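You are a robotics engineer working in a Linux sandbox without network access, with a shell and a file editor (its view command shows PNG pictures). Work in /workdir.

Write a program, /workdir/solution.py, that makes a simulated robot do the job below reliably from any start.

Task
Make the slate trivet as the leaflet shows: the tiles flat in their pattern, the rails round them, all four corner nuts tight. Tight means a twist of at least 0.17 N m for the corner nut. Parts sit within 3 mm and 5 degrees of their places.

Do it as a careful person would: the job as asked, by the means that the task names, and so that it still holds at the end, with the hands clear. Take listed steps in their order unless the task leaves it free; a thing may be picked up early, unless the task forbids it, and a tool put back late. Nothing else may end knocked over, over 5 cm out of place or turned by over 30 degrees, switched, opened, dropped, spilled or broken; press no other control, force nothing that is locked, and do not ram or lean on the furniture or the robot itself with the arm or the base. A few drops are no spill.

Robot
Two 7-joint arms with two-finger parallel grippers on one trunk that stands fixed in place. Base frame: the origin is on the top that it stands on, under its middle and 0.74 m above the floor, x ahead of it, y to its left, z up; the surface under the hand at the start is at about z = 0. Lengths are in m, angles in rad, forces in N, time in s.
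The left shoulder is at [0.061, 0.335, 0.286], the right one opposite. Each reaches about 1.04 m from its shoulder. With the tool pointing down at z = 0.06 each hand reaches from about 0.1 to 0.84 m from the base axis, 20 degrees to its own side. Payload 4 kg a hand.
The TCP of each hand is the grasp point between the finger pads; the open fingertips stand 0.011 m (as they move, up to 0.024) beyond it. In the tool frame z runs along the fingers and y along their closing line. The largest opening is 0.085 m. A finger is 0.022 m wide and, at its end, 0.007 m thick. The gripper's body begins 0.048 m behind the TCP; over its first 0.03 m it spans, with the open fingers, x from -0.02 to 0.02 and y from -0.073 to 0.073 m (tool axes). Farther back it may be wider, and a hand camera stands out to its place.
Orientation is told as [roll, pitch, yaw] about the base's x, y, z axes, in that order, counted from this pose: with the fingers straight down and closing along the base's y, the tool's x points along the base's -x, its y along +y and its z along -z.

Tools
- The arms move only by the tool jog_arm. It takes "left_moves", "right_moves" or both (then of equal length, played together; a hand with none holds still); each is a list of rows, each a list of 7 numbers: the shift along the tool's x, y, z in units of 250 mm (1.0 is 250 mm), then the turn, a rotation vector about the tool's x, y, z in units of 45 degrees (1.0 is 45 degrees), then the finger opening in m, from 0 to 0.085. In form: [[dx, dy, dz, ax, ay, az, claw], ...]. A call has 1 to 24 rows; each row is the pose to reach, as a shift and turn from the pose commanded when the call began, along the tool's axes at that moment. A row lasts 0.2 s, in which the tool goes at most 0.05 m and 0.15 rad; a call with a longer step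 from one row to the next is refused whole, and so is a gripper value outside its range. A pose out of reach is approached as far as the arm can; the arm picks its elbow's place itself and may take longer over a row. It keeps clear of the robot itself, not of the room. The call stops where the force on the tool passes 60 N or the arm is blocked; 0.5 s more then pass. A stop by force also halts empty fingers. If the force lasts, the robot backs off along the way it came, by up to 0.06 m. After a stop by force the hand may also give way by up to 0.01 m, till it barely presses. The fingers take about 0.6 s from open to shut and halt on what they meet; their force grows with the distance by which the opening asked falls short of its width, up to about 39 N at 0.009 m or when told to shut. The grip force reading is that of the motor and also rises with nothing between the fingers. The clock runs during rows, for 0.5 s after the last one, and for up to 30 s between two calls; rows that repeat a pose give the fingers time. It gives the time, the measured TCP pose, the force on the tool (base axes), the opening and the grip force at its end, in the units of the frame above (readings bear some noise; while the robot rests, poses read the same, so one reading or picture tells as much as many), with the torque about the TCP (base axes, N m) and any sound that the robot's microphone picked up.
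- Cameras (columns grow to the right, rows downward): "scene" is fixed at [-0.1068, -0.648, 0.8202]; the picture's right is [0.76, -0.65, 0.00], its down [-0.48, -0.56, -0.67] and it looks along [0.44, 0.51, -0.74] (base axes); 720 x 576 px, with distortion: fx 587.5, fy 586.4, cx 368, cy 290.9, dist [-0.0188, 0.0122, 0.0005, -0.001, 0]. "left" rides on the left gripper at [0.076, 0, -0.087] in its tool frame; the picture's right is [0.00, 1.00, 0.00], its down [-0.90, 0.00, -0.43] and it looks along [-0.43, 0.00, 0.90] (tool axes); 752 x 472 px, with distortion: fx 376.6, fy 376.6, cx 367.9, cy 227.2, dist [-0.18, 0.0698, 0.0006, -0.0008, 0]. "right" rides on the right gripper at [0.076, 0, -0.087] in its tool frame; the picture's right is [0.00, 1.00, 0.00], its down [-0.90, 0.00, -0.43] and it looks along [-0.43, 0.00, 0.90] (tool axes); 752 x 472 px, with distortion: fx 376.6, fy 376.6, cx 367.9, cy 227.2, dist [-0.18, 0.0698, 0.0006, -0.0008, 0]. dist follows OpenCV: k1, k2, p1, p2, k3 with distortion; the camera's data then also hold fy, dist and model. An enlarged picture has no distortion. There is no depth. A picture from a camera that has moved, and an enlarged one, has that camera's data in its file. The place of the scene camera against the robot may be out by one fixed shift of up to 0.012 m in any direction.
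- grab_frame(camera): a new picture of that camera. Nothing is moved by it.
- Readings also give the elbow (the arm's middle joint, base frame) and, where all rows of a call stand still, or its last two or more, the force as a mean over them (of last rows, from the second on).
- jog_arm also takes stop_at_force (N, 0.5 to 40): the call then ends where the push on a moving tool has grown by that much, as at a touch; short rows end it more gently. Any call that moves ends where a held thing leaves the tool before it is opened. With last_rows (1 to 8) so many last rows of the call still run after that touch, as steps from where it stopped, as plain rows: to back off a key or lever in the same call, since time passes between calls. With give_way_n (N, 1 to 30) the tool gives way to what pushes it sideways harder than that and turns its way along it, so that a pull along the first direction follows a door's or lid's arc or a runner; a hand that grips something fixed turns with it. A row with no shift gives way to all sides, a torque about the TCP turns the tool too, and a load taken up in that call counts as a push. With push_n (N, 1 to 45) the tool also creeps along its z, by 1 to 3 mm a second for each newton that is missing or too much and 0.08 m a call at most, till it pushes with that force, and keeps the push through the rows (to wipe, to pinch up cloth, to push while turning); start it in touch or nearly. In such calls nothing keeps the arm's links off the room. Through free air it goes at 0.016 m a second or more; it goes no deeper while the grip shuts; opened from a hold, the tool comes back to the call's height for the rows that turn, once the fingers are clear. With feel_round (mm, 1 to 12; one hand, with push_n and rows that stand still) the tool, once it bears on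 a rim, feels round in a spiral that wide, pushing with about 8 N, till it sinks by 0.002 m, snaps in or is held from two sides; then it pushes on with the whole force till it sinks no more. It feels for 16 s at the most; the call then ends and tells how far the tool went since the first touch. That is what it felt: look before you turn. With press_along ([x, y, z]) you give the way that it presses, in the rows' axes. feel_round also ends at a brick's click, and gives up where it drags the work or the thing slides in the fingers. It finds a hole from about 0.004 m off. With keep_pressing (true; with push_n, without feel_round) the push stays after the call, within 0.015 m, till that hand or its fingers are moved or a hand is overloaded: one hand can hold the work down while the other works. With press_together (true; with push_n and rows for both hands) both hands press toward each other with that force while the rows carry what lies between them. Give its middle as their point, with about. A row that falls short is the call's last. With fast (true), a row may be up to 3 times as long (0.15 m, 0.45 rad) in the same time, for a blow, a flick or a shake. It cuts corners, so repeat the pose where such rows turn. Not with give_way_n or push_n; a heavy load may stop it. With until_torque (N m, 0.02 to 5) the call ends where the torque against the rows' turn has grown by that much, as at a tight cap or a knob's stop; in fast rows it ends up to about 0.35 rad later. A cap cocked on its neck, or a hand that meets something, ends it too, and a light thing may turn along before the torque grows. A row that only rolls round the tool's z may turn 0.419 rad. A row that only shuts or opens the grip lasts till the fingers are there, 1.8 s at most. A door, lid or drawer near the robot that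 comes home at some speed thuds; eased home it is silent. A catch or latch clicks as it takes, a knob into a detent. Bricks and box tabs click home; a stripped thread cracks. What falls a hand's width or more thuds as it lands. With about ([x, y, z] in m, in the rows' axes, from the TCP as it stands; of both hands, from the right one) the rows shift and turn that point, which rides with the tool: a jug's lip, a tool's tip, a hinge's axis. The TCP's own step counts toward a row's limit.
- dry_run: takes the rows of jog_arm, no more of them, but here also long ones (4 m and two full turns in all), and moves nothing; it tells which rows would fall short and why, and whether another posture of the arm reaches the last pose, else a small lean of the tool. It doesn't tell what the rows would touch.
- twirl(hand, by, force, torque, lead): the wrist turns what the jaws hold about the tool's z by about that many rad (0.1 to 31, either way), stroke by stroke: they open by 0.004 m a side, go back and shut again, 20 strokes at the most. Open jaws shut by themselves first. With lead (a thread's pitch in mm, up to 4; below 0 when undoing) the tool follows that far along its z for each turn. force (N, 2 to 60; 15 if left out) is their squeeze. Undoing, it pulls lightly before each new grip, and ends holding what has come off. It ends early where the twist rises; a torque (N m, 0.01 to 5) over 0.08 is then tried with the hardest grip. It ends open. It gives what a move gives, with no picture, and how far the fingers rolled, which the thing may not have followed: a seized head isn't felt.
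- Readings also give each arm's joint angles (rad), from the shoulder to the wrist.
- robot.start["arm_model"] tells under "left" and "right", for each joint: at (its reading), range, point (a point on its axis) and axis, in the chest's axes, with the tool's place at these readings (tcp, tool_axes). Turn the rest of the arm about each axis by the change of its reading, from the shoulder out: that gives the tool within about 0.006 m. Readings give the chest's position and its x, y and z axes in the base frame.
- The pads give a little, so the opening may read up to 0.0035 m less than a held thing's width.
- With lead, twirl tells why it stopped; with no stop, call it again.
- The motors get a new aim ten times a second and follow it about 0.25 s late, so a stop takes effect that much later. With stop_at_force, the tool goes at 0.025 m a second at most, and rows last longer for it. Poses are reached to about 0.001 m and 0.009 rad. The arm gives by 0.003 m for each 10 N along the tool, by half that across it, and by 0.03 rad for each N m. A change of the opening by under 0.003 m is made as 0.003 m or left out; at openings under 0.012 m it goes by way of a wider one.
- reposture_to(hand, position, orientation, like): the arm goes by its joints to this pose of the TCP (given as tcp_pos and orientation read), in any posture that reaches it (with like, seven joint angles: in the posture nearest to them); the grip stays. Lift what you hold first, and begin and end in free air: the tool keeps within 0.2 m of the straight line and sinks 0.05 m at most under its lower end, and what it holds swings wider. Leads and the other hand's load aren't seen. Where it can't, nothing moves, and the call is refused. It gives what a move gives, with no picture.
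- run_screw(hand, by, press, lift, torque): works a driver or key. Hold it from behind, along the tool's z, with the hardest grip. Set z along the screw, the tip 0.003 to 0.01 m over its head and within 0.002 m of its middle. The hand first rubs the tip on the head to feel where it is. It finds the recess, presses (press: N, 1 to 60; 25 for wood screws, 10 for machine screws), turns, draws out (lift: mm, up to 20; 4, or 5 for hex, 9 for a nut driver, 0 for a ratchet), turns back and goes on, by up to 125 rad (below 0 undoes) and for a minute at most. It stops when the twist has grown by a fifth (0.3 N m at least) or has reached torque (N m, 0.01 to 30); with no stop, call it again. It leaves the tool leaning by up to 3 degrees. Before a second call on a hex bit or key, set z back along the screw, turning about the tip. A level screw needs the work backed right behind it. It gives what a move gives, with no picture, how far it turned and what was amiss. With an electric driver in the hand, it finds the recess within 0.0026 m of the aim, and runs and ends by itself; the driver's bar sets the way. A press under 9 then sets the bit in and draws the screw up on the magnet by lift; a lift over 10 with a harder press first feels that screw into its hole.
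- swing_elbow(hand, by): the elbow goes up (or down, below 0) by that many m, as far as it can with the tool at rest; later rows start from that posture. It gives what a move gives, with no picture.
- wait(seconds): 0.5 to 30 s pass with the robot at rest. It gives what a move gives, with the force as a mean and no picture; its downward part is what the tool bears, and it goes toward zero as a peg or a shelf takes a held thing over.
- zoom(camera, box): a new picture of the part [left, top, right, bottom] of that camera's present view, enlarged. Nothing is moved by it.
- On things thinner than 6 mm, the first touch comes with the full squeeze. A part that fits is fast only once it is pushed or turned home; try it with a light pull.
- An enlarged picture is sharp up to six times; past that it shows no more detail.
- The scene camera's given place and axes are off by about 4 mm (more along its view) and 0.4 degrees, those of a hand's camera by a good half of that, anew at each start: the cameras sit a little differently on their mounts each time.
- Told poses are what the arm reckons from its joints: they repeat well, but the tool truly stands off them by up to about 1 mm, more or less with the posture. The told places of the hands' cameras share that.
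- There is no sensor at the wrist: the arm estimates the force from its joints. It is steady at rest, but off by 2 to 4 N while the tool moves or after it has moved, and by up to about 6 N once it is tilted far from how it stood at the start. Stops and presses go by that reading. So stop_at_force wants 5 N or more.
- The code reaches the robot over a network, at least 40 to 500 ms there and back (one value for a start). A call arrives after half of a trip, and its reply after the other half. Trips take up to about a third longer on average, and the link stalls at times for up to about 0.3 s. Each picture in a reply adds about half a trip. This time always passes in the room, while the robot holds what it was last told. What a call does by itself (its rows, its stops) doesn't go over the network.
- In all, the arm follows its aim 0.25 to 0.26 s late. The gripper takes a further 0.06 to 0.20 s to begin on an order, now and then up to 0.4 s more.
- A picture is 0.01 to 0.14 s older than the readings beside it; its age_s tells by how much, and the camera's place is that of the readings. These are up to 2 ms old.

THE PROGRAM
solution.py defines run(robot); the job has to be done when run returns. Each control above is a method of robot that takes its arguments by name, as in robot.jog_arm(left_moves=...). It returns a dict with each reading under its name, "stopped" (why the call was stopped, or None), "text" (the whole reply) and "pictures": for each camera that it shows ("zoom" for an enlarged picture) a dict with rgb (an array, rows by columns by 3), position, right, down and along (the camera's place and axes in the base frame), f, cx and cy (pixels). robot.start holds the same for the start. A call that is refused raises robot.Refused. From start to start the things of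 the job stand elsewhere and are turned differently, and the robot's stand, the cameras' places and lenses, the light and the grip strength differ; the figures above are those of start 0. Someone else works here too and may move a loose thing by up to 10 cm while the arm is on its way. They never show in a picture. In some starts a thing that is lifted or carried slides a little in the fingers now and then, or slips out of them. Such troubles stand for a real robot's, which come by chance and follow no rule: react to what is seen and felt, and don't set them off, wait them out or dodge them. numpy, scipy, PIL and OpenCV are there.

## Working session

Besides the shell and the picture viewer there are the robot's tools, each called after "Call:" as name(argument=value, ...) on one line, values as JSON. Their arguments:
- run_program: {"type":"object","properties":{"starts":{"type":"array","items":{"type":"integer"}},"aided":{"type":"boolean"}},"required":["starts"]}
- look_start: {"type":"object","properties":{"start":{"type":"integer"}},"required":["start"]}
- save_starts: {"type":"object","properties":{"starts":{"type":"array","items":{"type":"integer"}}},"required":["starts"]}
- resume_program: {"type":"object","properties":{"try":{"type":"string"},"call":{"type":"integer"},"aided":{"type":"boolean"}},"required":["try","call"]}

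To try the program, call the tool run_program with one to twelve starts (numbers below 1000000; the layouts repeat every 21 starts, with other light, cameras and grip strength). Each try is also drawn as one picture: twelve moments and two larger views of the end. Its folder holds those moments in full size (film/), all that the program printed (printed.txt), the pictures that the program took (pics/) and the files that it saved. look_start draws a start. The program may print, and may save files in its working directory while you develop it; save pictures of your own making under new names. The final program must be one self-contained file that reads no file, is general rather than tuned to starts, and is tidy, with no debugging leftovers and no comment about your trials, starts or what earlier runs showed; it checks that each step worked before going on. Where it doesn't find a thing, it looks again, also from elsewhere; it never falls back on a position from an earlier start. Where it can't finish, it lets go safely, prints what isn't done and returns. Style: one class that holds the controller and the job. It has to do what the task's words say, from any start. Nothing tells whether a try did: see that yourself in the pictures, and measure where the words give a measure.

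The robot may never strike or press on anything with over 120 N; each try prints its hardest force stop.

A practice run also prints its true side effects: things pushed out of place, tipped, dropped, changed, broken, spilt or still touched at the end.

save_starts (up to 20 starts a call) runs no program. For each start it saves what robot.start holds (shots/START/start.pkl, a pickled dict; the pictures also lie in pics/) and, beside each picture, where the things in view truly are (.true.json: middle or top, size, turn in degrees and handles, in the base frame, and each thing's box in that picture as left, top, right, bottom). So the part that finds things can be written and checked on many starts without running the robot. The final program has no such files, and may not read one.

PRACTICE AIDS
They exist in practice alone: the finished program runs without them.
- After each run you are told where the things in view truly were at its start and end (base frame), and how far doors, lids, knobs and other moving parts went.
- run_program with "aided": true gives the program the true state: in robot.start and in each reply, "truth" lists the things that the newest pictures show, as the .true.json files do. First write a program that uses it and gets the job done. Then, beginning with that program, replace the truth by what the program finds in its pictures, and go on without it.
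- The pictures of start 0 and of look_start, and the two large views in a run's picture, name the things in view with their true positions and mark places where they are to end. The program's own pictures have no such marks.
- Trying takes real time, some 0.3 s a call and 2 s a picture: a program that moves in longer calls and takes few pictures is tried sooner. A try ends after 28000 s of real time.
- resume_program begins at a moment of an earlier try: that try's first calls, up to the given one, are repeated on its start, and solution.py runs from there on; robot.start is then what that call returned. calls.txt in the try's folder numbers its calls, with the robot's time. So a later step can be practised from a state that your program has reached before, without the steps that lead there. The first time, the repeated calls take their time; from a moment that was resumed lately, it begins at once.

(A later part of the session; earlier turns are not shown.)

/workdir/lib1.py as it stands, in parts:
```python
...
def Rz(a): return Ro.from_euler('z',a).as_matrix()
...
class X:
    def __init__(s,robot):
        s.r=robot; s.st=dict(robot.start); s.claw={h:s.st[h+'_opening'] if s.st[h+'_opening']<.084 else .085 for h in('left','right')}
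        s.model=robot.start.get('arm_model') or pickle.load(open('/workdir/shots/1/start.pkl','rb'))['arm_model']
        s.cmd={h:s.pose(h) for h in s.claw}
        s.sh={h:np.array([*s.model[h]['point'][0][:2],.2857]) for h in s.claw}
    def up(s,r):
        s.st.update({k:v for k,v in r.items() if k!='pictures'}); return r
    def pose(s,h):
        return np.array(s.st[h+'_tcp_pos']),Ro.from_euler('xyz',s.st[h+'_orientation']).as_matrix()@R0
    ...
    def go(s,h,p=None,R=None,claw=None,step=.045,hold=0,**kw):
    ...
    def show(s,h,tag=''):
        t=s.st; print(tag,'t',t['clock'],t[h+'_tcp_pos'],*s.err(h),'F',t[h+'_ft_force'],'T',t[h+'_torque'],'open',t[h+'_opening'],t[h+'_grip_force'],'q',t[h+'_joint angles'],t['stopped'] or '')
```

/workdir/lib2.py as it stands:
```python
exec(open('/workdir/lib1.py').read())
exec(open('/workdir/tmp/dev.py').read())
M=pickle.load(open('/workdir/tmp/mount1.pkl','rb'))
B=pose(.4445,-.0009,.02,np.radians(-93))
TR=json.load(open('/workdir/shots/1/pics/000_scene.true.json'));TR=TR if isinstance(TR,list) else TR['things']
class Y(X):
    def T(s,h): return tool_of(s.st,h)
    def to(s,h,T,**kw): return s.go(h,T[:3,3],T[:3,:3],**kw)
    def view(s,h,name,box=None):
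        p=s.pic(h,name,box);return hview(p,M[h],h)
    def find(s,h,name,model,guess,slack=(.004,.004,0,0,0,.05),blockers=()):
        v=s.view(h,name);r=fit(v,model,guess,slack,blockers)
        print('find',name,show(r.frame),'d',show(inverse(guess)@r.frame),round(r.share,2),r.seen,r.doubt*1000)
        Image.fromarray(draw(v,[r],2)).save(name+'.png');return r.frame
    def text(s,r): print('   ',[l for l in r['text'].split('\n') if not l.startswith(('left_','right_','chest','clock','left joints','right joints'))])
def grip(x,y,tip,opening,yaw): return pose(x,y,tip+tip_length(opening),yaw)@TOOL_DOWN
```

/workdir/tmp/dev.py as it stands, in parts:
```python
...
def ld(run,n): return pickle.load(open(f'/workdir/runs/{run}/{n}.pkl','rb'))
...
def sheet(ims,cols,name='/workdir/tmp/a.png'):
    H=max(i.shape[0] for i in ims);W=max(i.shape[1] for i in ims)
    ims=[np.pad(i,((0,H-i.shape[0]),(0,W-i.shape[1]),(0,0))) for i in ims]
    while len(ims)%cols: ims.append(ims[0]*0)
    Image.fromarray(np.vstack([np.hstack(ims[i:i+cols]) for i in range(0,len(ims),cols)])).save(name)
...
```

```bash
cd /workdir; cut -c1-200 runs/009_start1/printed.txt; cat runs/009_start1/calls.txt | tail -5 | cut -c1-200; python - <<'EOF'
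exec(open('/workdir/tmp/dev.py').read())
ims=[np.array(ld('009_start1',n)['rgb']) for n in ('r1z','r2z','n1z','n2z','n4z','n5z')]
sheet(ims,2)
EOF
```

```text
repo right [-0.359  -0.189   0.      2.22    0.      1.1107 -1.2117] 2.7755575615628914e-16 [-0.403, -0.187, -0.04, 2.218, -0.005, 1.108, -1.201] 11.3
repo left [0.4912 0.1697 0.     2.2748 0.     0.6969 1.1503] 2.7755575615628914e-16 [0.487, 0.171, -0.002, 2.274, -0.003, 0.696, 1.159] 16.4
  RESYNC stopped in row 6 (left hand): the force on the tool changed by as much as was asked; the commanded pose now lies on the row's line, as far along as the tool got [ 0.3 -0.2  4.1] [-2.   0.1 -4
table t 19.4 [0.3003, 0.1998, 0.0214] [0. 0. 0.] [0. 0. 0.] F [0.4, 2.1, 1.6] T [-0.35, 0.28, -0.1] open 0.0483 0.0 q [0.485, 0.564, -0.007, 2.423, 0.016, 0.155, 1.14] stopped in row 6 (left hand): th
0.021318125656806665
find r1a [251.6 -7.3 0.0 | -0.00 -0.00 -103.08] d [-0.8 0.5 0.0 | -0.00 -0.00 -0.08] 0.91 107 [0.1781 0.0606 0.0001 0.0001 0.0001 0.7307]
at t 28.3 [0.2635, 0.0415, 0.028] [ 0.6  0.1 -0.8] [ 1.9 -0.4  7.2] F [1.0, 2.0, 1.8] T [-0.33, 0.3, -0.06] open 0.0512 0.2 q [1.258, 0.634, 0.419, 2.178, -0.595, 0.442, -1.714] 
grip t 30.0 [0.2632, 0.0415, 0.0281] [ 0.3  0.1 -0.7] [ 1.9 -0.4  5.2] F [1.1, 2.0, 3.8] T [-0.18, 0.33, -0.03] open 0.0259 22.0 q [1.26, 0.632, 0.419, 2.18, -0.595, 0.44, -1.714] 
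up t 31.0 [0.2633, 0.0418, 0.1092] [0.4 0.4 0.4] [ 1.9 -0.4  7.2] F [1.0, 2.1, -2.4] T [-0.54, 0.37, -0.14] open 0.0259 22.0 q [1.415, 0.45, 0.613, 2.117, -0.401, 0.689, -1.881] 
find r1b [251.8 -7.5 79.3 | 0.17 0.08 -102.98] d [0.7 -0.4 -0.9 | 0.17 -0.04 -0.31] 1.0 33 [ 0.1109  0.5126  1.3715 14.2403 12.5018  3.6416]
hover t 34.5 [0.5305, 0.0455, 0.0826] [ 0.5  0.8 -0.2] [ 2.  -0.1  5.2] F [-0.1, 2.7, -2.5] T [-0.5, 0.08, 0.04] open 0.0259 22.0 q [0.871, 0.846, 0.599, 1.445, -0.52, 1.011, -1.676] 
find r1c [527.6 -5.1 52.2 | 0.31 0.57 -93.04] d [0.0 -0.1 -0.5 | 0.14 0.49 -0.03] 0.97 33 [ 0.1119  0.504   1.274  14.6372 11.3812  3.5181]
off target [-0.2 0.2 32.2 | 0.31 0.57 -0.04]
hover2 t 36.1 [0.531, 0.0472, 0.0808] [ 0.6  1.6 -1. ] [0.  0.  3.2] F [0.3, 2.6, -1.5] T [-0.43, 0.13, 0.07] open 0.0259 21.4 q [0.867, 0.848, 0.597, 1.449, -0.522, 1.005, -1.67] 
down t 38.1 [0.5307, 0.0468, 0.0502] [ 0.3  1.2 -0.6] [ 2.  -0.1  3.2] F [-0.3, 1.0, -0.7] T [-0.3, 0.12, -0.14] open 0.0259 22.3 q [0.857, 0.894, 0.572, 1.468, -0.546, 0.942, -1.653] 
open t 39.2 [0.5307, 0.0468, 0.0502] [ 0.3  1.2 -0.6] [ 2.  -0.1  3.2] F [-0.4, 1.3, 0.1] T [-0.31, 0.12, -0.12] open 0.0365 0.0 q [0.857, 0.894, 0.572, 1.468, -0.546, 0.942, -1.653] 
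find r1e [527.9 -4.2 20.2 | 0.00 -0.00 -93.05] d [-1.1 0.5 0.2 | 0.00 -0.00 -0.05] 0.92 107 [0.1625 0.0677 0.3316 0.0001 0.0001 0.812 ]
find r2a [458.7 197.4 -0.0 | 0.00 0.00 3.73] d [0.7 0.3 -0.0 | 0.00 0.00 -0.27] 0.89 84 [0.1652 0.0669 0.0001 0.0001 0.0001 1.212 ]
at t 46.9 [0.468, 0.1988, 0.0316] [-0.7  0.8 -0.2] [-0.1  2.   1.5] F [0.5, 1.9, 3.3] T [-0.24, 0.33, 0.02] open 0.0499 0.1 q [0.447, 0.693, 0.202, 1.918, -0.244, 0.559, -0.148] 
grip t 48.1 [0.4679, 0.1988, 0.0318] [-0.8  0.8 -0. ] [-0.2  3.   1.5] F [0.4, 1.8, 3.4] T [-0.26, 0.29, 0.0] open 0.0259 22.3 q [0.447, 0.691, 0.201, 1.918, -0.244, 0.559, -0.148] 
up t 49.0 [0.4683, 0.199, 0.1125] [-0.4  1.   0.7] [-0.1  2.   3.5] F [-1.3, 2.6, -0.6] T [-0.3, -0.03, -0.1] open 0.0259 21.7 q [0.485, 0.532, 0.253, 1.857, -0.183, 0.777, -0.201] 
find r2b [458.2 198.6 79.6 | 0.02 0.21 3.88] d [-0.0 0.3 -1.0 | 0.02 0.10 -0.05] 1.0 33 [ 0.2112  0.3022  0.9503 18.994  13.3188  2.3137]
hover t 51.5 [0.461, 0.1238, 0.0856] [-0.   0.4 -0.2] [ 5.  -0.2  8.8] F [-1.0, 0.7, -0.3] T [-0.08, 0.14, 0.1] open 0.0259 21.3 q [0.63, 0.618, 0.229, 1.805, -0.19, 0.742, -0.257] 
find r2c [451.0 124.6 52.6 | 0.27 -0.24 -2.56] d [0.1 -0.0 -0.1 | -0.04 -0.34 -0.02] 0.94 33 [ 0.2265  0.3043  0.9708 19.1545 14.1287  2.4958]
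off target [-0.0 0.7 32.6 | 0.27 -0.24 0.44]
hover2 t 53.2 [0.461, 0.1239, 0.0844] [-0.1  0.7 -0.4] [ 5.  -0.2  8.8] F [0.0, 0.7, 0.1] T [-0.15, 0.31, 0.04] open 0.0259 21.7 q [0.63, 0.62, 0.229, 1.806, -0.19, 0.74, -0.257] 
down t 55.0 [0.4612, 0.124, 0.0561] [ 0.1  0.8 -0.7] [ 5.  -0.2  8.8] F [-1.5, 2.1, -0.6] T [-0.36, -0.19, -0.01] open 0.0259 21.8 q [0.618, 0.672, 0.211, 1.827, -0.206, 0.665, -0.243] 
open t 56.1 [0.4612, 0.124, 0.0563] [ 0.1  0.8 -0.5] [ 5.  -0.2  8.8] F [-1.9, 2.1, -0.1] T [-0.37, -0.19, -0.02] open 0.036 0.1 q [0.618, 0.672, 0.211, 1.827, -0.206, 0.667, -0.243] 
find r2e [451.7 124.3 19.9 | -0.00 -0.00 -2.54] d [0.7 0.4 -0.1 | -0.00 -0.00 0.46] 0.94 84 [0.1581 0.0696 0.3406 0.0001 0.0001 1.1862]
find n1 [465.9 265.9 -0.0 | -0.00 0.00 85.94] d [-2.2 1.0 -0.0 | -0.00 0.00 -0.00] 0.69 36 [0.1514 0.133  0.0001 0.0001 0.0001 0.0001]
grip t 66.0 [0.4654, 0.2665, 0.0262] [-0.5  0.6  0.4] [ 1.9 -2.1  6. ] F [-1.2, 1.6, 1.7] T [-0.37, -0.11, 0.09] open 0.0232 21.9 q [0.052, 0.686, -0.145, 1.976, 0.199, 0.492, 1.295] 
find n2 [465.1 266.6 78.3 | -0.11 -0.11 86.29] d [0.5 -0.1 -1.2 | 0.00 0.00 -0.00] 0.72 25 [0.8359 0.1136 0.9961 0.0001 0.0001 0.0001]
[0.5 -0.1 -1.2 | 0.00 0.00 -0.00]
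over t 71.5 [0.5337, 0.1209, 0.0792] [-0.2  1.3  0.4] [-2.1 -2.9  3.6] F [-0.1, 2.7, 0.1] T [-0.51, 0.06, 0.0] open 0.0232 21.2 q [0.311, 0.745, -0.169, 1.56, 0.152, 0.845, 1.084] 
  RESYNC stopped in row 6 (left hand): the force on the tool changed by as much as was asked; the commanded pose now lies on the row's line, as far along as the tool got [0.3 1.7 1.3] [-0.1 -1.   3.6]
touch t 73.4 [0.5342, 0.1213, 0.0681] [0. 0. 0.] [0. 0. 0.] F [1.4, 2.5, -3.0] T [-0.48, 0.25, -0.1] open 0.0232 21.7 q [0.312, 0.764, -0.166, 1.564, 0.157, 0.824, 1.08] stopped in row 6 (left hand): 
49 70.7 s zoom
50 71.5 s jog_arm
51 71.6 s zoom
52 73.4 s jog_arm
53 73.5 s zoom
```

View /workdir/tmp/a.png

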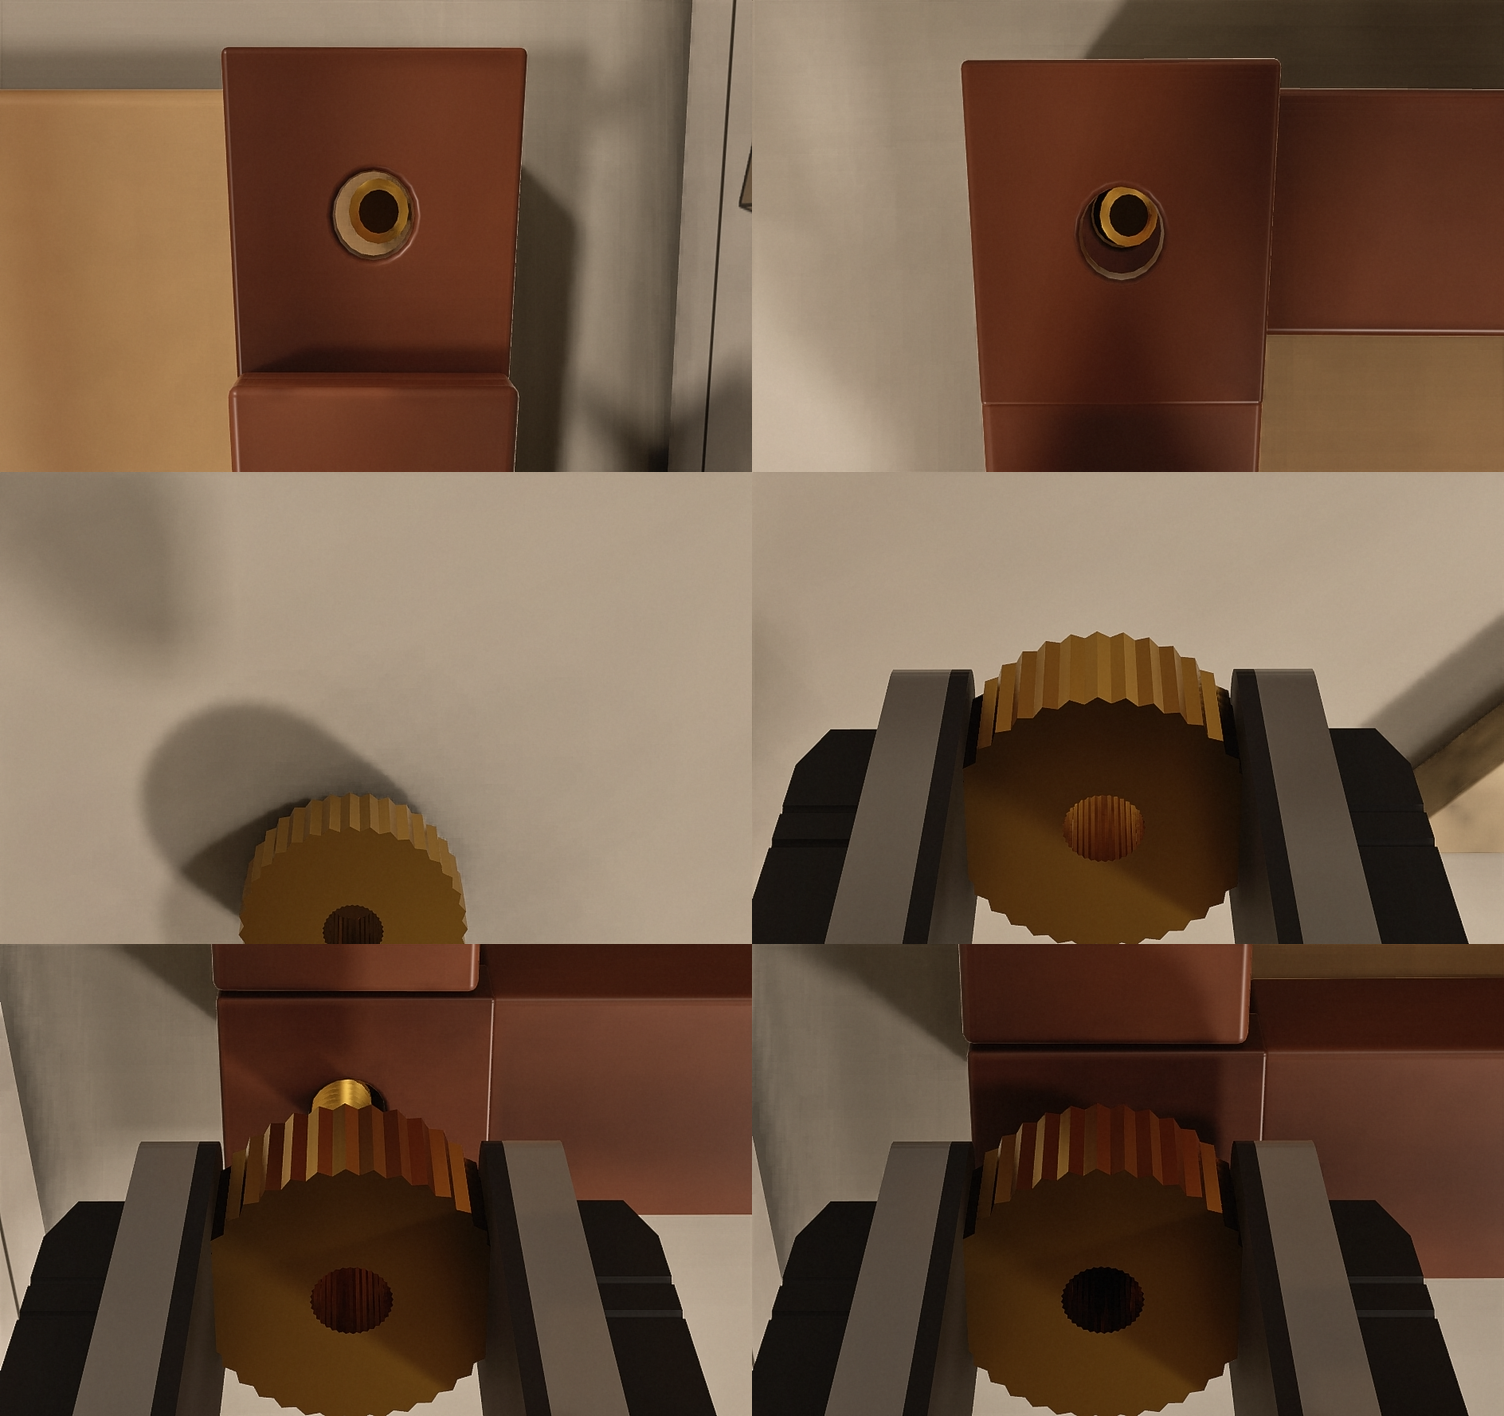

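```bash
cd /workdir; cat > solution.py <<'EOF'
exec(open('/workdir/lib2.py').read())
def run(robot):
    x=Y(robot);h='left';x.claw[h]=0.
    x.show(h,'start')
    for k in range(4):
        r=x.up(robot.twirl(hand=h,by=6.28 if k<2 else 31,lead=1.0,torque=.25));x.text(r);x.show(h,'twirl');print(x.st[h+'_orientation'],x.st["left joints allow a turn about the tool's z of"])
        x.cmd[h]=x.pose(h);x.view(h,f'w{k}',[280,220,470,340])
EOF
python - <<'EOF'
import re
s=open('/workdir/lib1.py').read()
s=s.replace("s.st=dict(robot.start);","s.st=dict(robot.start)\n        if 'left_opening' not in s.st: s.st.update(robot.wait(seconds=.5))\n        pass;")
open('/workdir/lib1.py','w').write(s)
EOF
```

```text
(no output)
```

Call:
resume_program(try="runs/009_start1", call=52)

```text
start 1: the program ran to its end; ended at 271 s after 8 calls; force stops 0; side effects: none; picture: runs/010_start1/film.png
truly, at the start (base frame, m): trivet board middle [0.445, -0.001, 0.025], turned -93.0 degrees; long rail middle [0.132, -0.043, 0.008], turned 107.0 degrees; short rail middle [0.458, 0.197, 0.008], turned 4.0 degrees; long rail middle [0.251, -0.008, 0.008], turned -103.0 degrees; short rail middle [0.44, -0.193, 0.008], turned 2.0 degrees; orange square tile middle [0.566, 0.316, 0.006], turned 34.0 degrees; orange square tile middle [0.574, -0.269, 0.006], turned 38.0 degrees; green square tile middle [0.208, -0.466, 0.006], turned 180.0 degrees; green square tile middle [0.68, 0.398, 0.006], turned -173.0 degrees; beige corner tile middle [0.391, 0.307, 0.006], turned -93.0 degrees; beige corner tile middle [0.408, -0.263, 0.006], turned -100.0 degrees; beige corner tile middle [0.528, -0.388, 0.006], turned 157.0 degrees; beige corner tile middle [0.271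, 0.343, 0.006], turned -114.0 degrees; black end tile middle [0.171, -0.318, 0.006], turned -11.0 degrees; grey end tile middle [0.206, 0.229, 0.006], turned -155.0 degrees; grey end tile middle [0.459, 0.511, 0.006], turned -56.0 degrees
truly, at the end (base frame, m): trivet board middle [0.445, 0.0, 0.025], turned -93.0 degrees; long rail middle [0.132, -0.043, 0.008], turned 107.0 degrees; short rail middle [0.451, 0.125, 0.028], turned -2.0 degrees; long rail middle [0.528, -0.004, 0.028], turned -93.0 degrees; short rail middle [0.44, -0.193, 0.008], turned 2.0 degrees; orange square tile middle [0.566, 0.316, 0.006], turned 34.0 degrees; orange square tile middle [0.574, -0.269, 0.006], turned 38.0 degrees; green square tile middle [0.208, -0.466, 0.006], turned 180.0 degrees; green square tile middle [0.68, 0.398, 0.006], turned -173.0 degrees; beige corner tile middle [0.391, 0.307, 0.006], turned -93.0 degrees; beige corner tile middle [0.408, -0.263, 0.006], turned -100.0 degrees; beige corner tile middle [0.528, -0.388, 0.006], turned 157.0 degrees; beige corner tile middle [0.271, 0.343, 0.006], turned -114.0 degrees; black end tile middle [0.171, -0.318, 0.006], turned -11.0 degrees; grey end tile middle [0.206, 0.229, 0.006], turned -155.0 degrees; grey end tile middle [0.459, 0.511, 0.006], turned -56.0 degrees
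start t 73.4 [0.5341, 0.1215, 0.0682] [0. 0. 0.] [0. 0. 0.] F [1.4, 2.5, -3.0] T [-0.48, 0.25, -0.1] open 0.0232 21.8 q [0.312, 0.764, -0.166, 1.564, 0.157, 0.824, 1.08] stopped in row 6 (left hand): the force on the tool changed by as much as was asked; the commanded pose now lies on the row's line, as far along as the tool got
    ['fingers rolled: 6.283', 'strokes: 4']
twirl t 104.8 [0.5338, 0.1213, 0.0723] [-0.3 -0.2  4.1] [ 3.9 -1.2 -0. ] F [-0.7, 1.3, 1.3] T [-0.29, 0.07, 0.0] open 0.0355 0.0 q [0.258, 0.77, -0.262, 1.56, 0.25, 0.845, 1.004] 
[-0.003, -0.004, 1.522] [2.618, -5.061]
    ['fingers rolled: 6.283', 'strokes: 4']
twirl t 136.7 [0.5336, 0.1202, 0.0715] [-0.2 -1.1 -0.8] [ 2.9 -2.1  6. ] F [-0.4, 2.0, 0.1] T [-0.28, 0.13, -0.05] open 0.0355 0.1 q [0.236, 0.777, -0.309, 1.56, 0.3, 0.848, 0.955] 
[-0.005, -0.007, 1.528] [2.618, -5.061]
    ['fingers rolled: 14.835', 'strokes: 6']
twirl t 197.0 [0.5341, 0.1201, 0.0686] [ 0.5 -0.1 -2.9] [    4.     23.3 -2281.9] F [-0.8, 1.2, -0.6] T [-0.23, -0.06, -0.03] open 0.0355 0.1 q [-0.063, 0.969, -0.901, 1.532, 0.836, 1.068, 2.841] 
[0.005, 0.009, -0.754] [2.618, -5.061]
    ['fingers rolled: 12.584', 'strokes: 7', 'stopped: the twist at the wrist rose to the torque asked for']
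twirl t 270.7 [0.534, 0.1209, 0.0665] [-0.1  0.8 -2.1] [  18.3  -28.6 2907.8] F [-0.1, 0.3, -0.1] T [-0.12, 0.11, -0.18] open 0.0355 0.0 q [0.298, 0.778, -0.197, 1.548, 0.192, 0.846, 0.419] the twist at the wrist rose to the torque asked for
[0.002, -0.014, 2.154] [2.618, -5.061]
```

```bash
cd /workdir; ls -la --time-style=full-iso runs/010_start1/*.pkl runs/009_start1/r1a.pkl runs/009_start1/n5z.pkl; python - <<'EOF'
exec(open('/workdir/tmp/dev.py').read())
ims=[np.array(ld('010_start1',n)['rgb']) for n in ('w0','w1','w2','w3')]
sheet(ims,2)
EOF
```

```text
-rw-r--r-- 1 agent agent 1068703 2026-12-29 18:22:29.472127657 +0000 runs/009_start1/n5z.pkl
-rw-r--r-- 1 agent agent 1068550 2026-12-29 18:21:30.839949070 +0000 runs/009_start1/r1a.pkl
-rw-r--r-- 1 agent agent 1068579 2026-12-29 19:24:54.443982347 +0000 runs/010_start1/w0.pkl
-rw-r--r-- 1 agent agent 1068579 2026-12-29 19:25:30.711833158 +0000 runs/010_start1/w1.pkl
-rw-r--r-- 1 agent agent 1068579 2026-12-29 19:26:40.664092982 +0000 runs/010_start1/w2.pkl
-rw-r--r-- 1 agent agent 1068632 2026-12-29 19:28:29.399230445 +0000 runs/010_start1/w3.pkl
```

View /workdir/tmp/a.png

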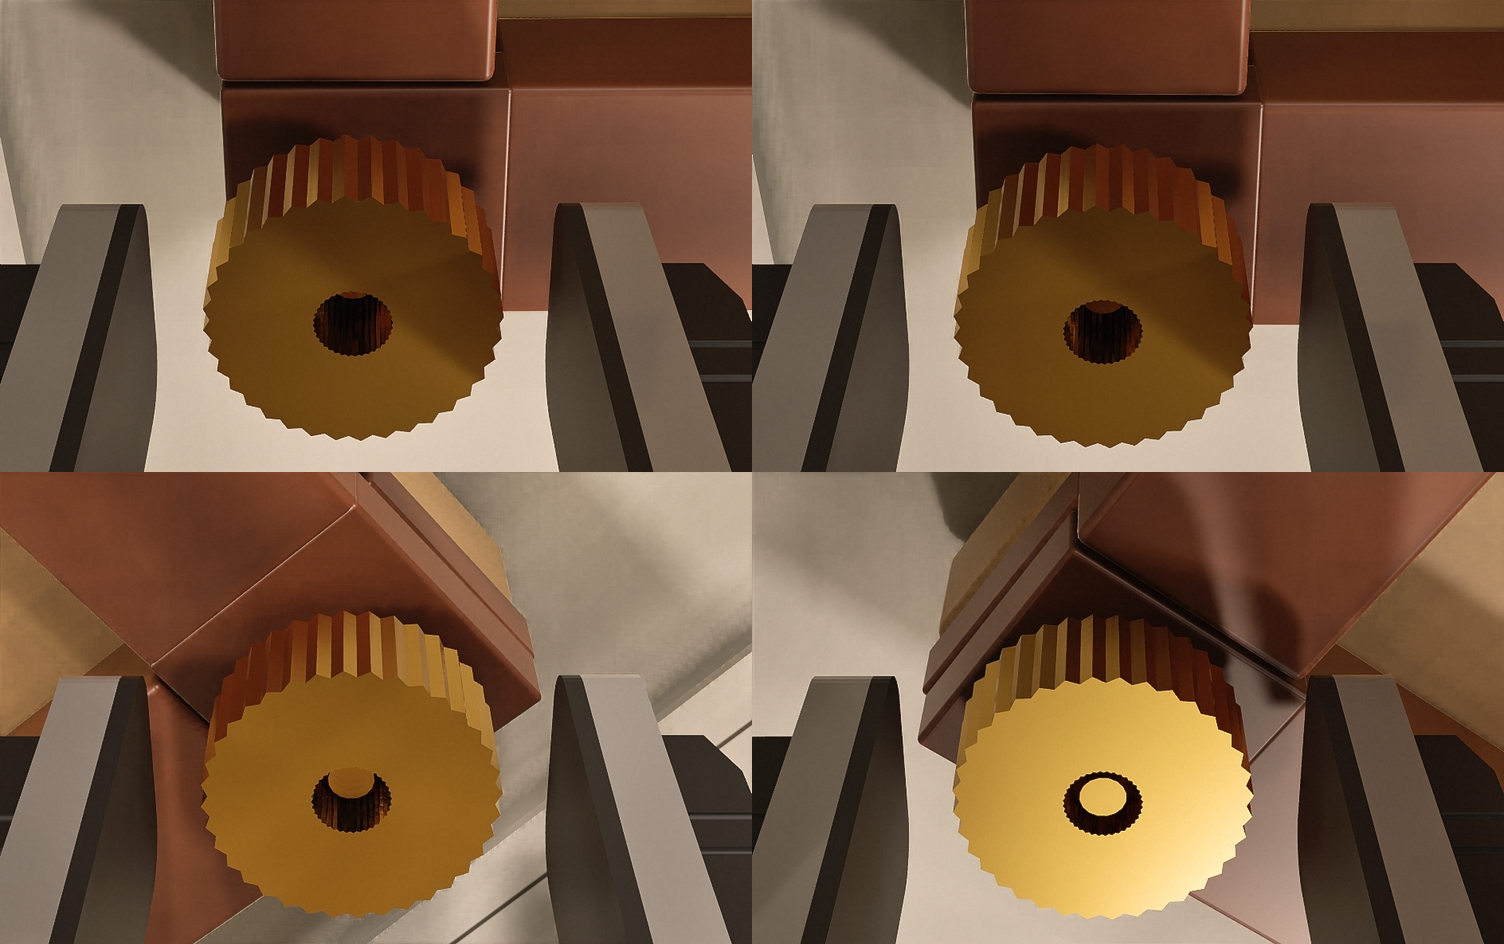

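```bash
cd /workdir; cat > solution.py <<'EOF'
exec(open('/workdir/lib2.py').read())
def roll(x,h,by,claw,dz=0,step=.41,pre=0,**kw):
    n=int(np.ceil(abs(by)/step));x.claw[h]=claw
    rows=[[0,0,0,0,0,0,claw]]*pre+[[0,0,dz*k/n/.25,0,0,by*k/n/(np.pi/4),claw] for k in range(1,n+1)]
    r=x.up(x.r.jog_arm(**{h+'_moves':rows},**kw));x.text(r)
    p,R=x.cmd[h];x.cmd[h]=(p+R[:,2]*dz,R@Rz(by));x.show(h,'roll %.2f'%by)
    if r['stopped']: x.cmd[h]=x.pose(h)
    return r
def run(robot):
    x=Y(robot);h='left';x.claw[h]=0.
    x.go(h,x.cmd[h][0]+[0,0,-.003],step=.001);x.show(h,'press')
    x.go(h,x.cmd[h][0]+[0,0,.002]);x.show(h,'ease')
    roll(x,h,.8,0.)
    roll(x,h,-4.0,.034,pre=1)
    roll(x,h,4.0,0.,pre=1,until_torque=.15)
    roll(x,h,-4.0,.034,pre=1,fast=True,step=.44)
    try: roll(x,h,4.0,0.,pre=1,dz=.0012,until_torque=.15)
    except robot.Refused as e: print(e);roll(x,h,4.0,0.,pre=1,until_torque=.15)
    try: roll(x,h,-4.0,.034,pre=1,fast=True,step=1.2)
    except robot.Refused as e: print(e);roll(x,h,-4.0,.034,pre=1)
    x.view(h,'w0',[280,220,470,340])
    for k in range(9):
        x.go(h,x.cmd[h][0]+[0,0,-.0005])
        r=roll(x,h,4.0,0.,pre=1,until_torque=.15)
        if r['stopped']:
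            for j in range(8): roll(x,h,.03,0.)
            break
        roll(x,h,-4.0,.034,pre=1)
    x.go(h,claw=.034);x.show(h,'open');x.view(h,'w1',[280,220,470,340])
EOF
```

```text
(no output)
```

Call:
resume_program(try="runs/009_start1", call=52)

```text
start 1: the program ran to its end; ended at 109 s after 25 calls; force stops 0; side effects: none; picture: runs/011_start1/film.png
truly, at the start (base frame, m): trivet board middle [0.445, -0.001, 0.025], turned -93.0 degrees; long rail middle [0.132, -0.043, 0.008], turned 107.0 degrees; short rail middle [0.458, 0.197, 0.008], turned 4.0 degrees; long rail middle [0.251, -0.008, 0.008], turned -103.0 degrees; short rail middle [0.44, -0.193, 0.008], turned 2.0 degrees; orange square tile middle [0.566, 0.316, 0.006], turned 34.0 degrees; orange square tile middle [0.574, -0.269, 0.006], turned 38.0 degrees; green square tile middle [0.208, -0.466, 0.006], turned 180.0 degrees; green square tile middle [0.68, 0.398, 0.006], turned -173.0 degrees; beige corner tile middle [0.391, 0.307, 0.006], turned -93.0 degrees; beige corner tile middle [0.408, -0.263, 0.006], turned -100.0 degrees; beige corner tile middle [0.528, -0.388, 0.006], turned 157.0 degrees; beige corner tile middle [0.271, 0.343, 0.006], turned -114.0 degrees; black end tile middle [0.171, -0.318, 0.006], turned -11.0 degrees; grey end tile middle [0.206, 0.229, 0.006], turned -155.0 degrees; grey end tile middle [0.459, 0.511, 0.006], turned -56.0 degrees
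truly, at the end (base frame, m): trivet board middle [0.444, -0.001, 0.025], turned -93.0 degrees; long rail middle [0.132, -0.043, 0.008], turned 107.0 degrees; short rail middle [0.449, 0.124, 0.028], turned -2.0 degrees; long rail middle [0.527, -0.004, 0.028], turned -93.0 degrees; short rail middle [0.44, -0.193, 0.008], turned 2.0 degrees; orange square tile middle [0.566, 0.316, 0.006], turned 34.0 degrees; orange square tile middle [0.574, -0.269, 0.006], turned 38.0 degrees; green square tile middle [0.208, -0.466, 0.006], turned 180.0 degrees; green square tile middle [0.68, 0.398, 0.006], turned -173.0 degrees; beige corner tile middle [0.391, 0.307, 0.006], turned -93.0 degrees; beige corner tile middle [0.408, -0.263, 0.006], turned -100.0 degrees; beige corner tile middle [0.528, -0.388, 0.006], turned 157.0 degrees; beige corner tile middle [0.271, 0.343, 0.006], turned -114.0 degrees; black end tile middle [0.171, -0.318, 0.006], turned -11.0 degrees; grey end tile middle [0.206, 0.229, 0.006], turned -155.0 degrees; grey end tile middle [0.459, 0.511, 0.006], turned -56.0 degrees
95.1 [0.5337, 0.1201, 0.0667] [ 0.6  0.4 -1.2] [ 2.5  1.6 -1.2] F [1.5, 3.9, 0.5] T [-0.34, 0.2, -0.04] open 0.024 21.7 q [0.016, 0.892, -0.712, 1.546, 0.672, 0.965, -0.529] 
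    []
roll -4.00 t 99.3 [0.5328, 0.1192, 0.0692] [-0.3 -0.5  1.3] [ 6.2 -1.4  1. ] F [-1.4, 1.8, -0.7] T [-0.39, 0.0, -0.23] open 0.0339 0.0 q [1.091, 1.492, 1.805, 1.595, -1.477, 1.798, -3.063] 
    ['stopped in row 3 (left hand): the torque grew by the amount asked; the commanded pose is now the measured one']
roll 4.00 t 101.8 [0.5335, 0.1201, 0.0675] [0.4 0.4 0.1] [    2.3     4.2 -2486.2] F [-0.6, 0.9, -0.4] T [-0.3, 0.1, -0.21] open 0.0232 21.4 q [1.096, 1.436, 1.726, 1.599, -1.429, 1.719, -2.861] stopped in row 3 (left hand): the torque grew by the amount asked; the commanded pose is now the measured one
    []
roll 0.03 t 102.6 [0.5335, 0.1201, 0.0675] [0. 0. 0.] [-0.3  0.9  3. ] F [0.1, 0.1, 0.2] T [-0.18, 0.08, -0.16] open 0.0232 21.6 q [1.096, 1.435, 1.726, 1.599, -1.428, 1.717, -2.836] 
    []
roll 0.03 t 103.3 [0.5335, 0.1201, 0.0675] [0. 0. 0.] [-0.3  0.8  2. ] F [0.3, 0.2, 0.4] T [-0.16, 0.12, -0.15] open 0.0232 21.9 q [1.096, 1.433, 1.723, 1.6, -1.426, 1.714, -2.805] 
    []
roll 0.03 t 104.1 [0.5335, 0.1201, 0.0675] [0. 0. 0.] [-0.1 -1.2  4. ] F [0.1, 0.5, 1.1] T [-0.23, 0.01, -0.05] open 0.0232 21.8 q [1.096, 1.431, 1.719, 1.6, -1.424, 1.71, -2.777] 
    []
roll 0.03 t 104.9 [0.5335, 0.1201, 0.0675] [0. 0. 0.] [-0.3 -0.3  3. ] F [-0.5, 0.7, 1.4] T [-0.14, -0.05, -0.01] open 0.0232 21.7 q [1.096, 1.429, 1.717, 1.6, -1.422, 1.709, -2.745] 
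    []
roll 0.03 t 105.6 [0.5335, 0.1201, 0.0675] [0. 0. 0.] [-0.3 -1.4  1. ] F [-0.9, 0.0, 1.8] T [-0.09, -0.03, -0.2] open 0.0232 21.6 q [1.098, 1.426, 1.714, 1.6, -1.421, 1.705, -2.714] 
    []
roll 0.03 t 106.4 [0.5335, 0.1201, 0.0675] [0. 0. 0.] [-0.4 -1.4  1. ] F [-1.3, 0.6, 0.6] T [-0.15, -0.05, -0.16] open 0.0232 21.6 q [1.098, 1.424, 1.712, 1.6, -1.419, 1.702, -2.684] 
    []
roll 0.03 t 107.2 [0.5335, 0.1201, 0.0675] [0. 0. 0.] [-0.6 -0.5 -2. ] F [0.0, 1.0, -0.2] T [-0.27, 0.05, -0.04] open 0.0232 22.1 q [1.096, 1.431, 1.721, 1.6, -1.426, 1.712, -2.651] 
    []
roll 0.03 t 107.9 [0.5335, 0.1201, 0.0675] [0. 0. 0.] [-0.7 -0.6  2. ] F [-0.8, 0.9, -0.5] T [-0.23, 0.07, -0.09] open 0.0232 21.8 q [1.098, 1.429, 1.717, 1.6, -1.422, 1.709, -2.625] 
open t 108.9 [0.5334, 0.1201, 0.0674] [-0.1  0.  -0.1] [-0.7 -0.6  2. ] F [-1.0, 0.9, -0.5] T [-0.23, 0.06, -0.09] open 0.0344 0.2 q [1.098, 1.429, 1.717, 1.6, -1.422, 1.709, -2.625]
```

```bash
cd /workdir; grep -v '^    \[\]' runs/011_start1/printed.txt | cut -c1-260
```

```text
  RESYNC None [ 0.2 -0.3  3. ] [-2.   0.1 -0. ] ["left joints allow a turn about the tool's z of: [2.618, -5.061]"]
press t 74.6 [0.5343, 0.1212, 0.0682] [0. 0. 0.] [0. 0. 0.] F [-0.6, 2.8, 2.5] T [-0.41, 0.09, -0.17] open 0.0232 21.8 q [0.312, 0.764, -0.166, 1.564, 0.157, 0.824, 1.08] 
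ease t 75.3 [0.5342, 0.1212, 0.0687] [-0.1  0.  -1.5] [-0.  0.  0.] F [0.4, 2.0, -0.4] T [-0.43, 0.13, -0.15] open 0.0232 21.3 q [0.311, 0.764, -0.168, 1.564, 0.157, 0.824, 1.08] 
roll 0.80 t 76.5 [0.5341, 0.1214, 0.0681] [-0.2  0.2 -2.1] [7.7 1.5 1. ] F [-0.7, 2.7, -2.8] T [-0.31, 0.01, -0.04] open 0.0232 22.1 q [0.007, 0.894, -0.726, 1.546, 0.684, 0.97, 1.471] 
roll -4.00 t 80.5 [0.5342, 0.121, 0.0693] [-0.1 -0.2 -0.9] [-2.9 -0.2  8.2] F [-1.0, 1.4, 1.2] T [-0.22, -0.09, -0.09] open 0.0344 0.1 q [0.942, 0.932, 0.956, 1.593, -0.846, 1.073, -1.335] 
    ['stopped in row 2 (left hand): the torque grew by the amount asked; the commanded pose is now the measured one']
roll 4.00 t 81.7 [0.5338, 0.1205, 0.0692] [-0.5 -0.7 -1. ] [   -0.2     0.1 -2298. ] F [-1.1, 1.1, 0.1] T [-0.36, 0.01, -0.11] open 0.0232 21.6 q [0.941, 0.93, 0.949, 1.588, -0.834, 1.075, -1.326] stopped in row 2 (left hand): the torque grew by the amount ask
    ['left hand out of reach, approached as far as the arm can: row 7 (row 7: joint 7 at its end (1 is at the shoulder); short by 0.0 m and 0.384 rad)']
roll -4.00 t 85.9 [0.5334, 0.12, 0.0691] [-0.4 -0.5 -0.1] [   -2.3     2.8 -1979. ] F [0.2, 0.2, 0.0] T [-0.06, 0.23, -0.18] open 0.0344 0.0 q [1.082, 1.503, 1.819, 1.593, -1.492, 1.817, -3.056] 
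    ['stopped in row 3 (left hand): the torque grew by the amount asked; the commanded pose is now the measured one']
roll 4.00 t 87.4 [0.5333, 0.12, 0.069] [-0.5 -0.5  1. ] [   4.7   -3.4 1892. ] F [0.6, 1.8, 1.1] T [-0.29, 0.4, -0.02] open 0.0248 21.5 q [1.091, 1.461, 1.765, 1.595, -1.452, 1.759, -2.93] stopped in row 3 (left hand): the torque grew by the amount asked; the 
row 2 steps farther than a row can; nothing moved
    ['left hand out of reach, approached as far as the arm can: row 2 (row 2: joint 7 at its end (1 is at the shoulder); short by 0.0 m and 0.262 rad)']
roll -4.00 t 88.9 [0.5329, 0.1198, 0.0689] [-0.4 -0.2 -0.1] [   2.7   -5.2 2415.2] F [-0.2, 1.7, -0.1] T [-0.35, -0.01, -0.03] open 0.0339 0.1 q [1.08, 1.518, 1.84, 1.595, -1.508, 1.838, -3.06] 
  RESYNC None [-0.2 -0.3 -0.6] [   1.8   -4.4 2415.2] ["left joints allow a turn about the tool's z of: [6.109, 0.0]"]
roll 4.00 t 95.1 [0.5337, 0.1201, 0.0667] [ 0.6  0.4 -1.2] [ 2.5  1.6 -1.2] F [1.5, 3.9, 0.5] T [-0.34, 0.2, -0.04] open 0.024 21.7 q [0.016, 0.892, -0.712, 1.546, 0.672, 0.965, -0.529] 
roll -4.00 t 99.3 [0.5328, 0.1192, 0.0692] [-0.3 -0.5  1.3] [ 6.2 -1.4  1. ] F [-1.4, 1.8, -0.7] T [-0.39, 0.0, -0.23] open 0.0339 0.0 q [1.091, 1.492, 1.805, 1.595, -1.477, 1.798, -3.063] 
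    ['stopped in row 3 (left hand): the torque grew by the amount asked; the commanded pose is now the measured one']
roll 4.00 t 101.8 [0.5335, 0.1201, 0.0675] [0.4 0.4 0.1] [    2.3     4.2 -2486.2] F [-0.6, 0.9, -0.4] T [-0.3, 0.1, -0.21] open 0.0232 21.4 q [1.096, 1.436, 1.726, 1.599, -1.429, 1.719, -2.861] stopped in row 3 (left hand): the torque grew by the amount asked
roll 0.03 t 102.6 [0.5335, 0.1201, 0.0675] [0. 0. 0.] [-0.3  0.9  3. ] F [0.1, 0.1, 0.2] T [-0.18, 0.08, -0.16] open 0.0232 21.6 q [1.096, 1.435, 1.726, 1.599, -1.428, 1.717, -2.836] 
roll 0.03 t 103.3 [0.5335, 0.1201, 0.0675] [0. 0. 0.] [-0.3  0.8  2. ] F [0.3, 0.2, 0.4] T [-0.16, 0.12, -0.15] open 0.0232 21.9 q [1.096, 1.433, 1.723, 1.6, -1.426, 1.714, -2.805] 
roll 0.03 t 104.1 [0.5335, 0.1201, 0.0675] [0. 0. 0.] [-0.1 -1.2  4. ] F [0.1, 0.5, 1.1] T [-0.23, 0.01, -0.05] open 0.0232 21.8 q [1.096, 1.431, 1.719, 1.6, -1.424, 1.71, -2.777] 
roll 0.03 t 104.9 [0.5335, 0.1201, 0.0675] [0. 0. 0.] [-0.3 -0.3  3. ] F [-0.5, 0.7, 1.4] T [-0.14, -0.05, -0.01] open 0.0232 21.7 q [1.096, 1.429, 1.717, 1.6, -1.422, 1.709, -2.745] 
roll 0.03 t 105.6 [0.5335, 0.1201, 0.0675] [0. 0. 0.] [-0.3 -1.4  1. ] F [-0.9, 0.0, 1.8] T [-0.09, -0.03, -0.2] open 0.0232 21.6 q [1.098, 1.426, 1.714, 1.6, -1.421, 1.705, -2.714] 
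roll 0.03 t 106.4 [0.5335, 0.1201, 0.0675] [0. 0. 0.] [-0.4 -1.4  1. ] F [-1.3, 0.6, 0.6] T [-0.15, -0.05, -0.16] open 0.0232 21.6 q [1.098, 1.424, 1.712, 1.6, -1.419, 1.702, -2.684] 
roll 0.03 t 107.2 [0.5335, 0.1201, 0.0675] [0. 0. 0.] [-0.6 -0.5 -2. ] F [0.0, 1.0, -0.2] T [-0.27, 0.05, -0.04] open 0.0232 22.1 q [1.096, 1.431, 1.721, 1.6, -1.426, 1.712, -2.651] 
roll 0.03 t 107.9 [0.5335, 0.1201, 0.0675] [0. 0. 0.] [-0.7 -0.6  2. ] F [-0.8, 0.9, -0.5] T [-0.23, 0.07, -0.09] open 0.0232 21.8 q [1.098, 1.429, 1.717, 1.6, -1.422, 1.709, -2.625] 
open t 108.9 [0.5334, 0.1201, 0.0674] [-0.1  0.  -0.1] [-0.7 -0.6  2. ] F [-1.0, 0.9, -0.5] T [-0.23, 0.06, -0.09] open 0.0344 0.2 q [1.098, 1.429, 1.717, 1.6, -1.422, 1.709, -2.625] 
```

```bash
cd /workdir; cat > solution.py <<'EOF'
exec(open('/workdir/lib2.py').read())
def roll(x,h,by,claw,hold=8,**kw):
    n=int(np.ceil(abs(by)/.1)) or 1;x.claw[h]=claw
    rows=[[0,0,0,0,0,by*min(k,n)/n/(np.pi/4),claw] for k in range(1,n+1+hold)]
    r=x.up(x.r.jog_arm(**{h+'_moves':rows},**kw))
    print('roll',by,x.st[h+'_orientation'][2],x.st[h+'_torque'],x.st[h+'_ft_force'],x.st[h+'_opening'],[l for l in r['text'].split('\n') if not l.startswith(('left_','right_','chest','clock','left joints','right joints'))])
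def run(robot):
    x=Y(robot);h='left'
    x.go(h,x.cmd[h][0]+[0,0,-.0035],claw=.035)
    for k in range(3):
        x.up(robot.wait(seconds=1));print(x.st[h+'_torque'])
    roll(x,h,.05,.035);roll(x,h,-.05,.035);roll(x,h,.05,.035)
    x.view(h,'w0',[280,220,470,340])
    roll(x,h,0,0.)
    for k in range(10): roll(x,h,.04,0.)
    x.view(h,'w1',[280,220,470,340])
    for k in range(6): roll(x,h,.15,0.)
    x.view(h,'w2',[280,220,470,340])
    roll(x,h,0,.035)
    x.view(h,'w3',[280,220,470,340])
EOF
```

```text
(no output)
```

Call:
resume_program(try="runs/010_start1", call=59)

```text
start 1: the program ran to its end; ended at 329 s after 29 calls; force stops 0; side effects: none; picture: runs/012_start1/film.png
truly, at the start (base frame, m): trivet board middle [0.445, -0.001, 0.025], turned -93.0 degrees; long rail middle [0.132, -0.043, 0.008], turned 107.0 degrees; short rail middle [0.458, 0.197, 0.008], turned 4.0 degrees; long rail middle [0.251, -0.008, 0.008], turned -103.0 degrees; short rail middle [0.44, -0.193, 0.008], turned 2.0 degrees; orange square tile middle [0.566, 0.316, 0.006], turned 34.0 degrees; orange square tile middle [0.574, -0.269, 0.006], turned 38.0 degrees; green square tile middle [0.208, -0.466, 0.006], turned 180.0 degrees; green square tile middle [0.68, 0.398, 0.006], turned -173.0 degrees; beige corner tile middle [0.391, 0.307, 0.006], turned -93.0 degrees; beige corner tile middle [0.408, -0.263, 0.006], turned -100.0 degrees; beige corner tile middle [0.528, -0.388, 0.006], turned 157.0 degrees; beige corner tile middle [0.271, 0.343, 0.006], turned -114.0 degrees; black end tile middle [0.171, -0.318, 0.006], turned -11.0 degrees; grey end tile middle [0.206, 0.229, 0.006], turned -155.0 degrees; grey end tile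 middle [0.459, 0.511, 0.006], turned -56.0 degrees
truly, at the end (base frame, m): trivet board middle [0.445, 0.0, 0.025], turned -93.0 degrees; long rail middle [0.132, -0.043, 0.008], turned 107.0 degrees; short rail middle [0.451, 0.125, 0.028], turned -2.0 degrees; long rail middle [0.528, -0.004, 0.028], turned -93.0 degrees; short rail middle [0.44, -0.193, 0.008], turned 2.0 degrees; orange square tile middle [0.566, 0.316, 0.006], turned 34.0 degrees; orange square tile middle [0.574, -0.269, 0.006], turned 38.0 degrees; green square tile middle [0.208, -0.466, 0.006], turned 180.0 degrees; green square tile middle [0.68, 0.398, 0.006], turned -173.0 degrees; beige corner tile middle [0.391, 0.307, 0.006], turned -93.0 degrees; beige corner tile middle [0.408, -0.263, 0.006], turned -100.0 degrees; beige corner tile middle [0.528, -0.388, 0.006], turned 157.0 degrees; beige corner tile middle [0.271, 0.343, 0.006], turned -114.0 degrees; black end tile middle [0.171, -0.318, 0.006], turned -11.0 degrees; grey end tile middle [0.206, 0.229, 0.006], turned -155.0 degrees; grey end tile middle [0.459, 0.511, 0.006], turned -56.0 degrees
[-0.25, 0.13, 0.01]
[-0.28, 0.14, 0.0]
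[-0.26, 0.13, 0.01]
roll 0.05 2.107 [-0.35, 0.11, 0.08] [-0.8, 1.4, 0.6] 0.0355 []
roll -0.05 2.15 [-0.33, -0.13, -0.03] [-1.5, 1.2, 1.3] 0.0355 []
roll 0.05 2.103 [-0.17, 0.19, -0.04] [0.0, 0.9, 1.3] 0.0355 []
roll 0 2.107 [-0.23, 0.26, 0.02] [1.9, 2.2, 3.1] 0.0237 []
roll 0.04 2.068 [-0.09, 0.11, 0.17] [1.1, 3.0, 3.7] 0.024 []
roll 0.04 2.026 [0.0, -0.01, 0.09] [-0.7, 2.8, 4.0] 0.024 []
roll 0.04 1.992 [-0.27, 0.05, 0.1] [0.8, 3.6, 3.0] 0.0243 []
roll 0.04 1.946 [-0.3, 0.15, 0.17] [0.3, 1.9, 0.7] 0.0243 []
roll 0.04 1.91 [-0.38, 0.04, 0.17] [2.8, 2.9, -0.2] 0.0248 []
roll 0.04 1.866 [-0.42, 0.1, -0.04] [1.9, 4.4, -0.3] 0.0248 []
roll 0.04 1.827 [-0.24, 0.1, -0.06] [2.6, 2.1, -0.2] 0.0248 []
roll 0.04 1.785 [-0.22, 0.11, 0.05] [0.7, 1.9, 0.4] 0.0248 []
roll 0.04 1.744 [-0.25, 0.32, 0.1] [3.8, 2.2, 1.6] 0.0248 []
roll 0.04 1.703 [-0.21, 0.01, 0.03] [0.7, 1.9, 1.2] 0.0248 []
roll 0.15 1.557 [-0.23, 0.12, -0.08] [-0.8, 2.0, 1.9] 0.0243 []
roll 0.15 1.4 [-0.55, 0.29, -0.2] [-0.8, 1.0, 2.8] 0.0232 []
roll 0.15 1.263 [-0.44, -0.02, 0.17] [-0.2, 3.6, 3.1] 0.024 []
roll 0.15 1.107 [-0.5, 0.1, 0.17] [0.1, 3.1, -0.3] 0.0248 []
roll 0.15 0.955 [-0.4, -0.12, -0.08] [0.9, 1.8, -0.8] 0.0248 []
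roll 0.15 0.808 [-0.6, 0.05, -0.27] [-1.4, 3.0, -0.2] 0.0248 []
roll 0 0.806 [-0.37, 0.08, -0.12] [-0.5, 2.1, -0.7] 0.0347 []
```

```bash
cd /workdir; python - <<'EOF'
exec(open('/workdir/tmp/dev.py').read())
ims=[np.array(ld('012_start1',n)['rgb']) for n in ('w0','w1','w2','w3')]
sheet(ims,2)
EOF
cat > solution.py <<'EOF'
exec(open('/workdir/lib2.py').read())
def roll(x,h,by,claw,hold=0,**kw):
    n=int(np.ceil(abs(by)/.1)) or 1;x.claw[h]=claw
    rows=[[0,0,0,0,0,by*min(k,n)/n/(np.pi/4),claw] for k in range(1,n+1+hold)]
    r=x.up(x.r.jog_arm(**{h+'_moves':rows},**kw));x.up(x.r.wait(seconds=1))
    print('roll',by,x.st[h+'_orientation'][2],x.st[h+'_torque'],x.st[h+'_ft_force'],x.st[h+'_opening'],x.st[h+'_grip_force'],[l for l in r['text'].split('\n') if not l.startswith(('left_','right_','chest','clock','left joints','right joints'))])
def run(robot):
    x=Y(robot);h='left'
    x.go(h,x.cmd[h][0]+[0,0,-.0035],claw=.035)
    roll(x,h,.05,.035);roll(x,h,-.05,.035);roll(x,h,.05,.035)
    roll(x,h,0,0.)
    for k in range(14): roll(x,h,.06,0.)
    for k in range(12): roll(x,h,-.06,0.)
    roll(x,h,0,.035)
    r=x.up(robot.twirl(hand=h,by=3,lead=1.0,torque=.5,force=40));x.text(r);x.show(h,'twirl')
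EOF
```

```text
(no output)
```

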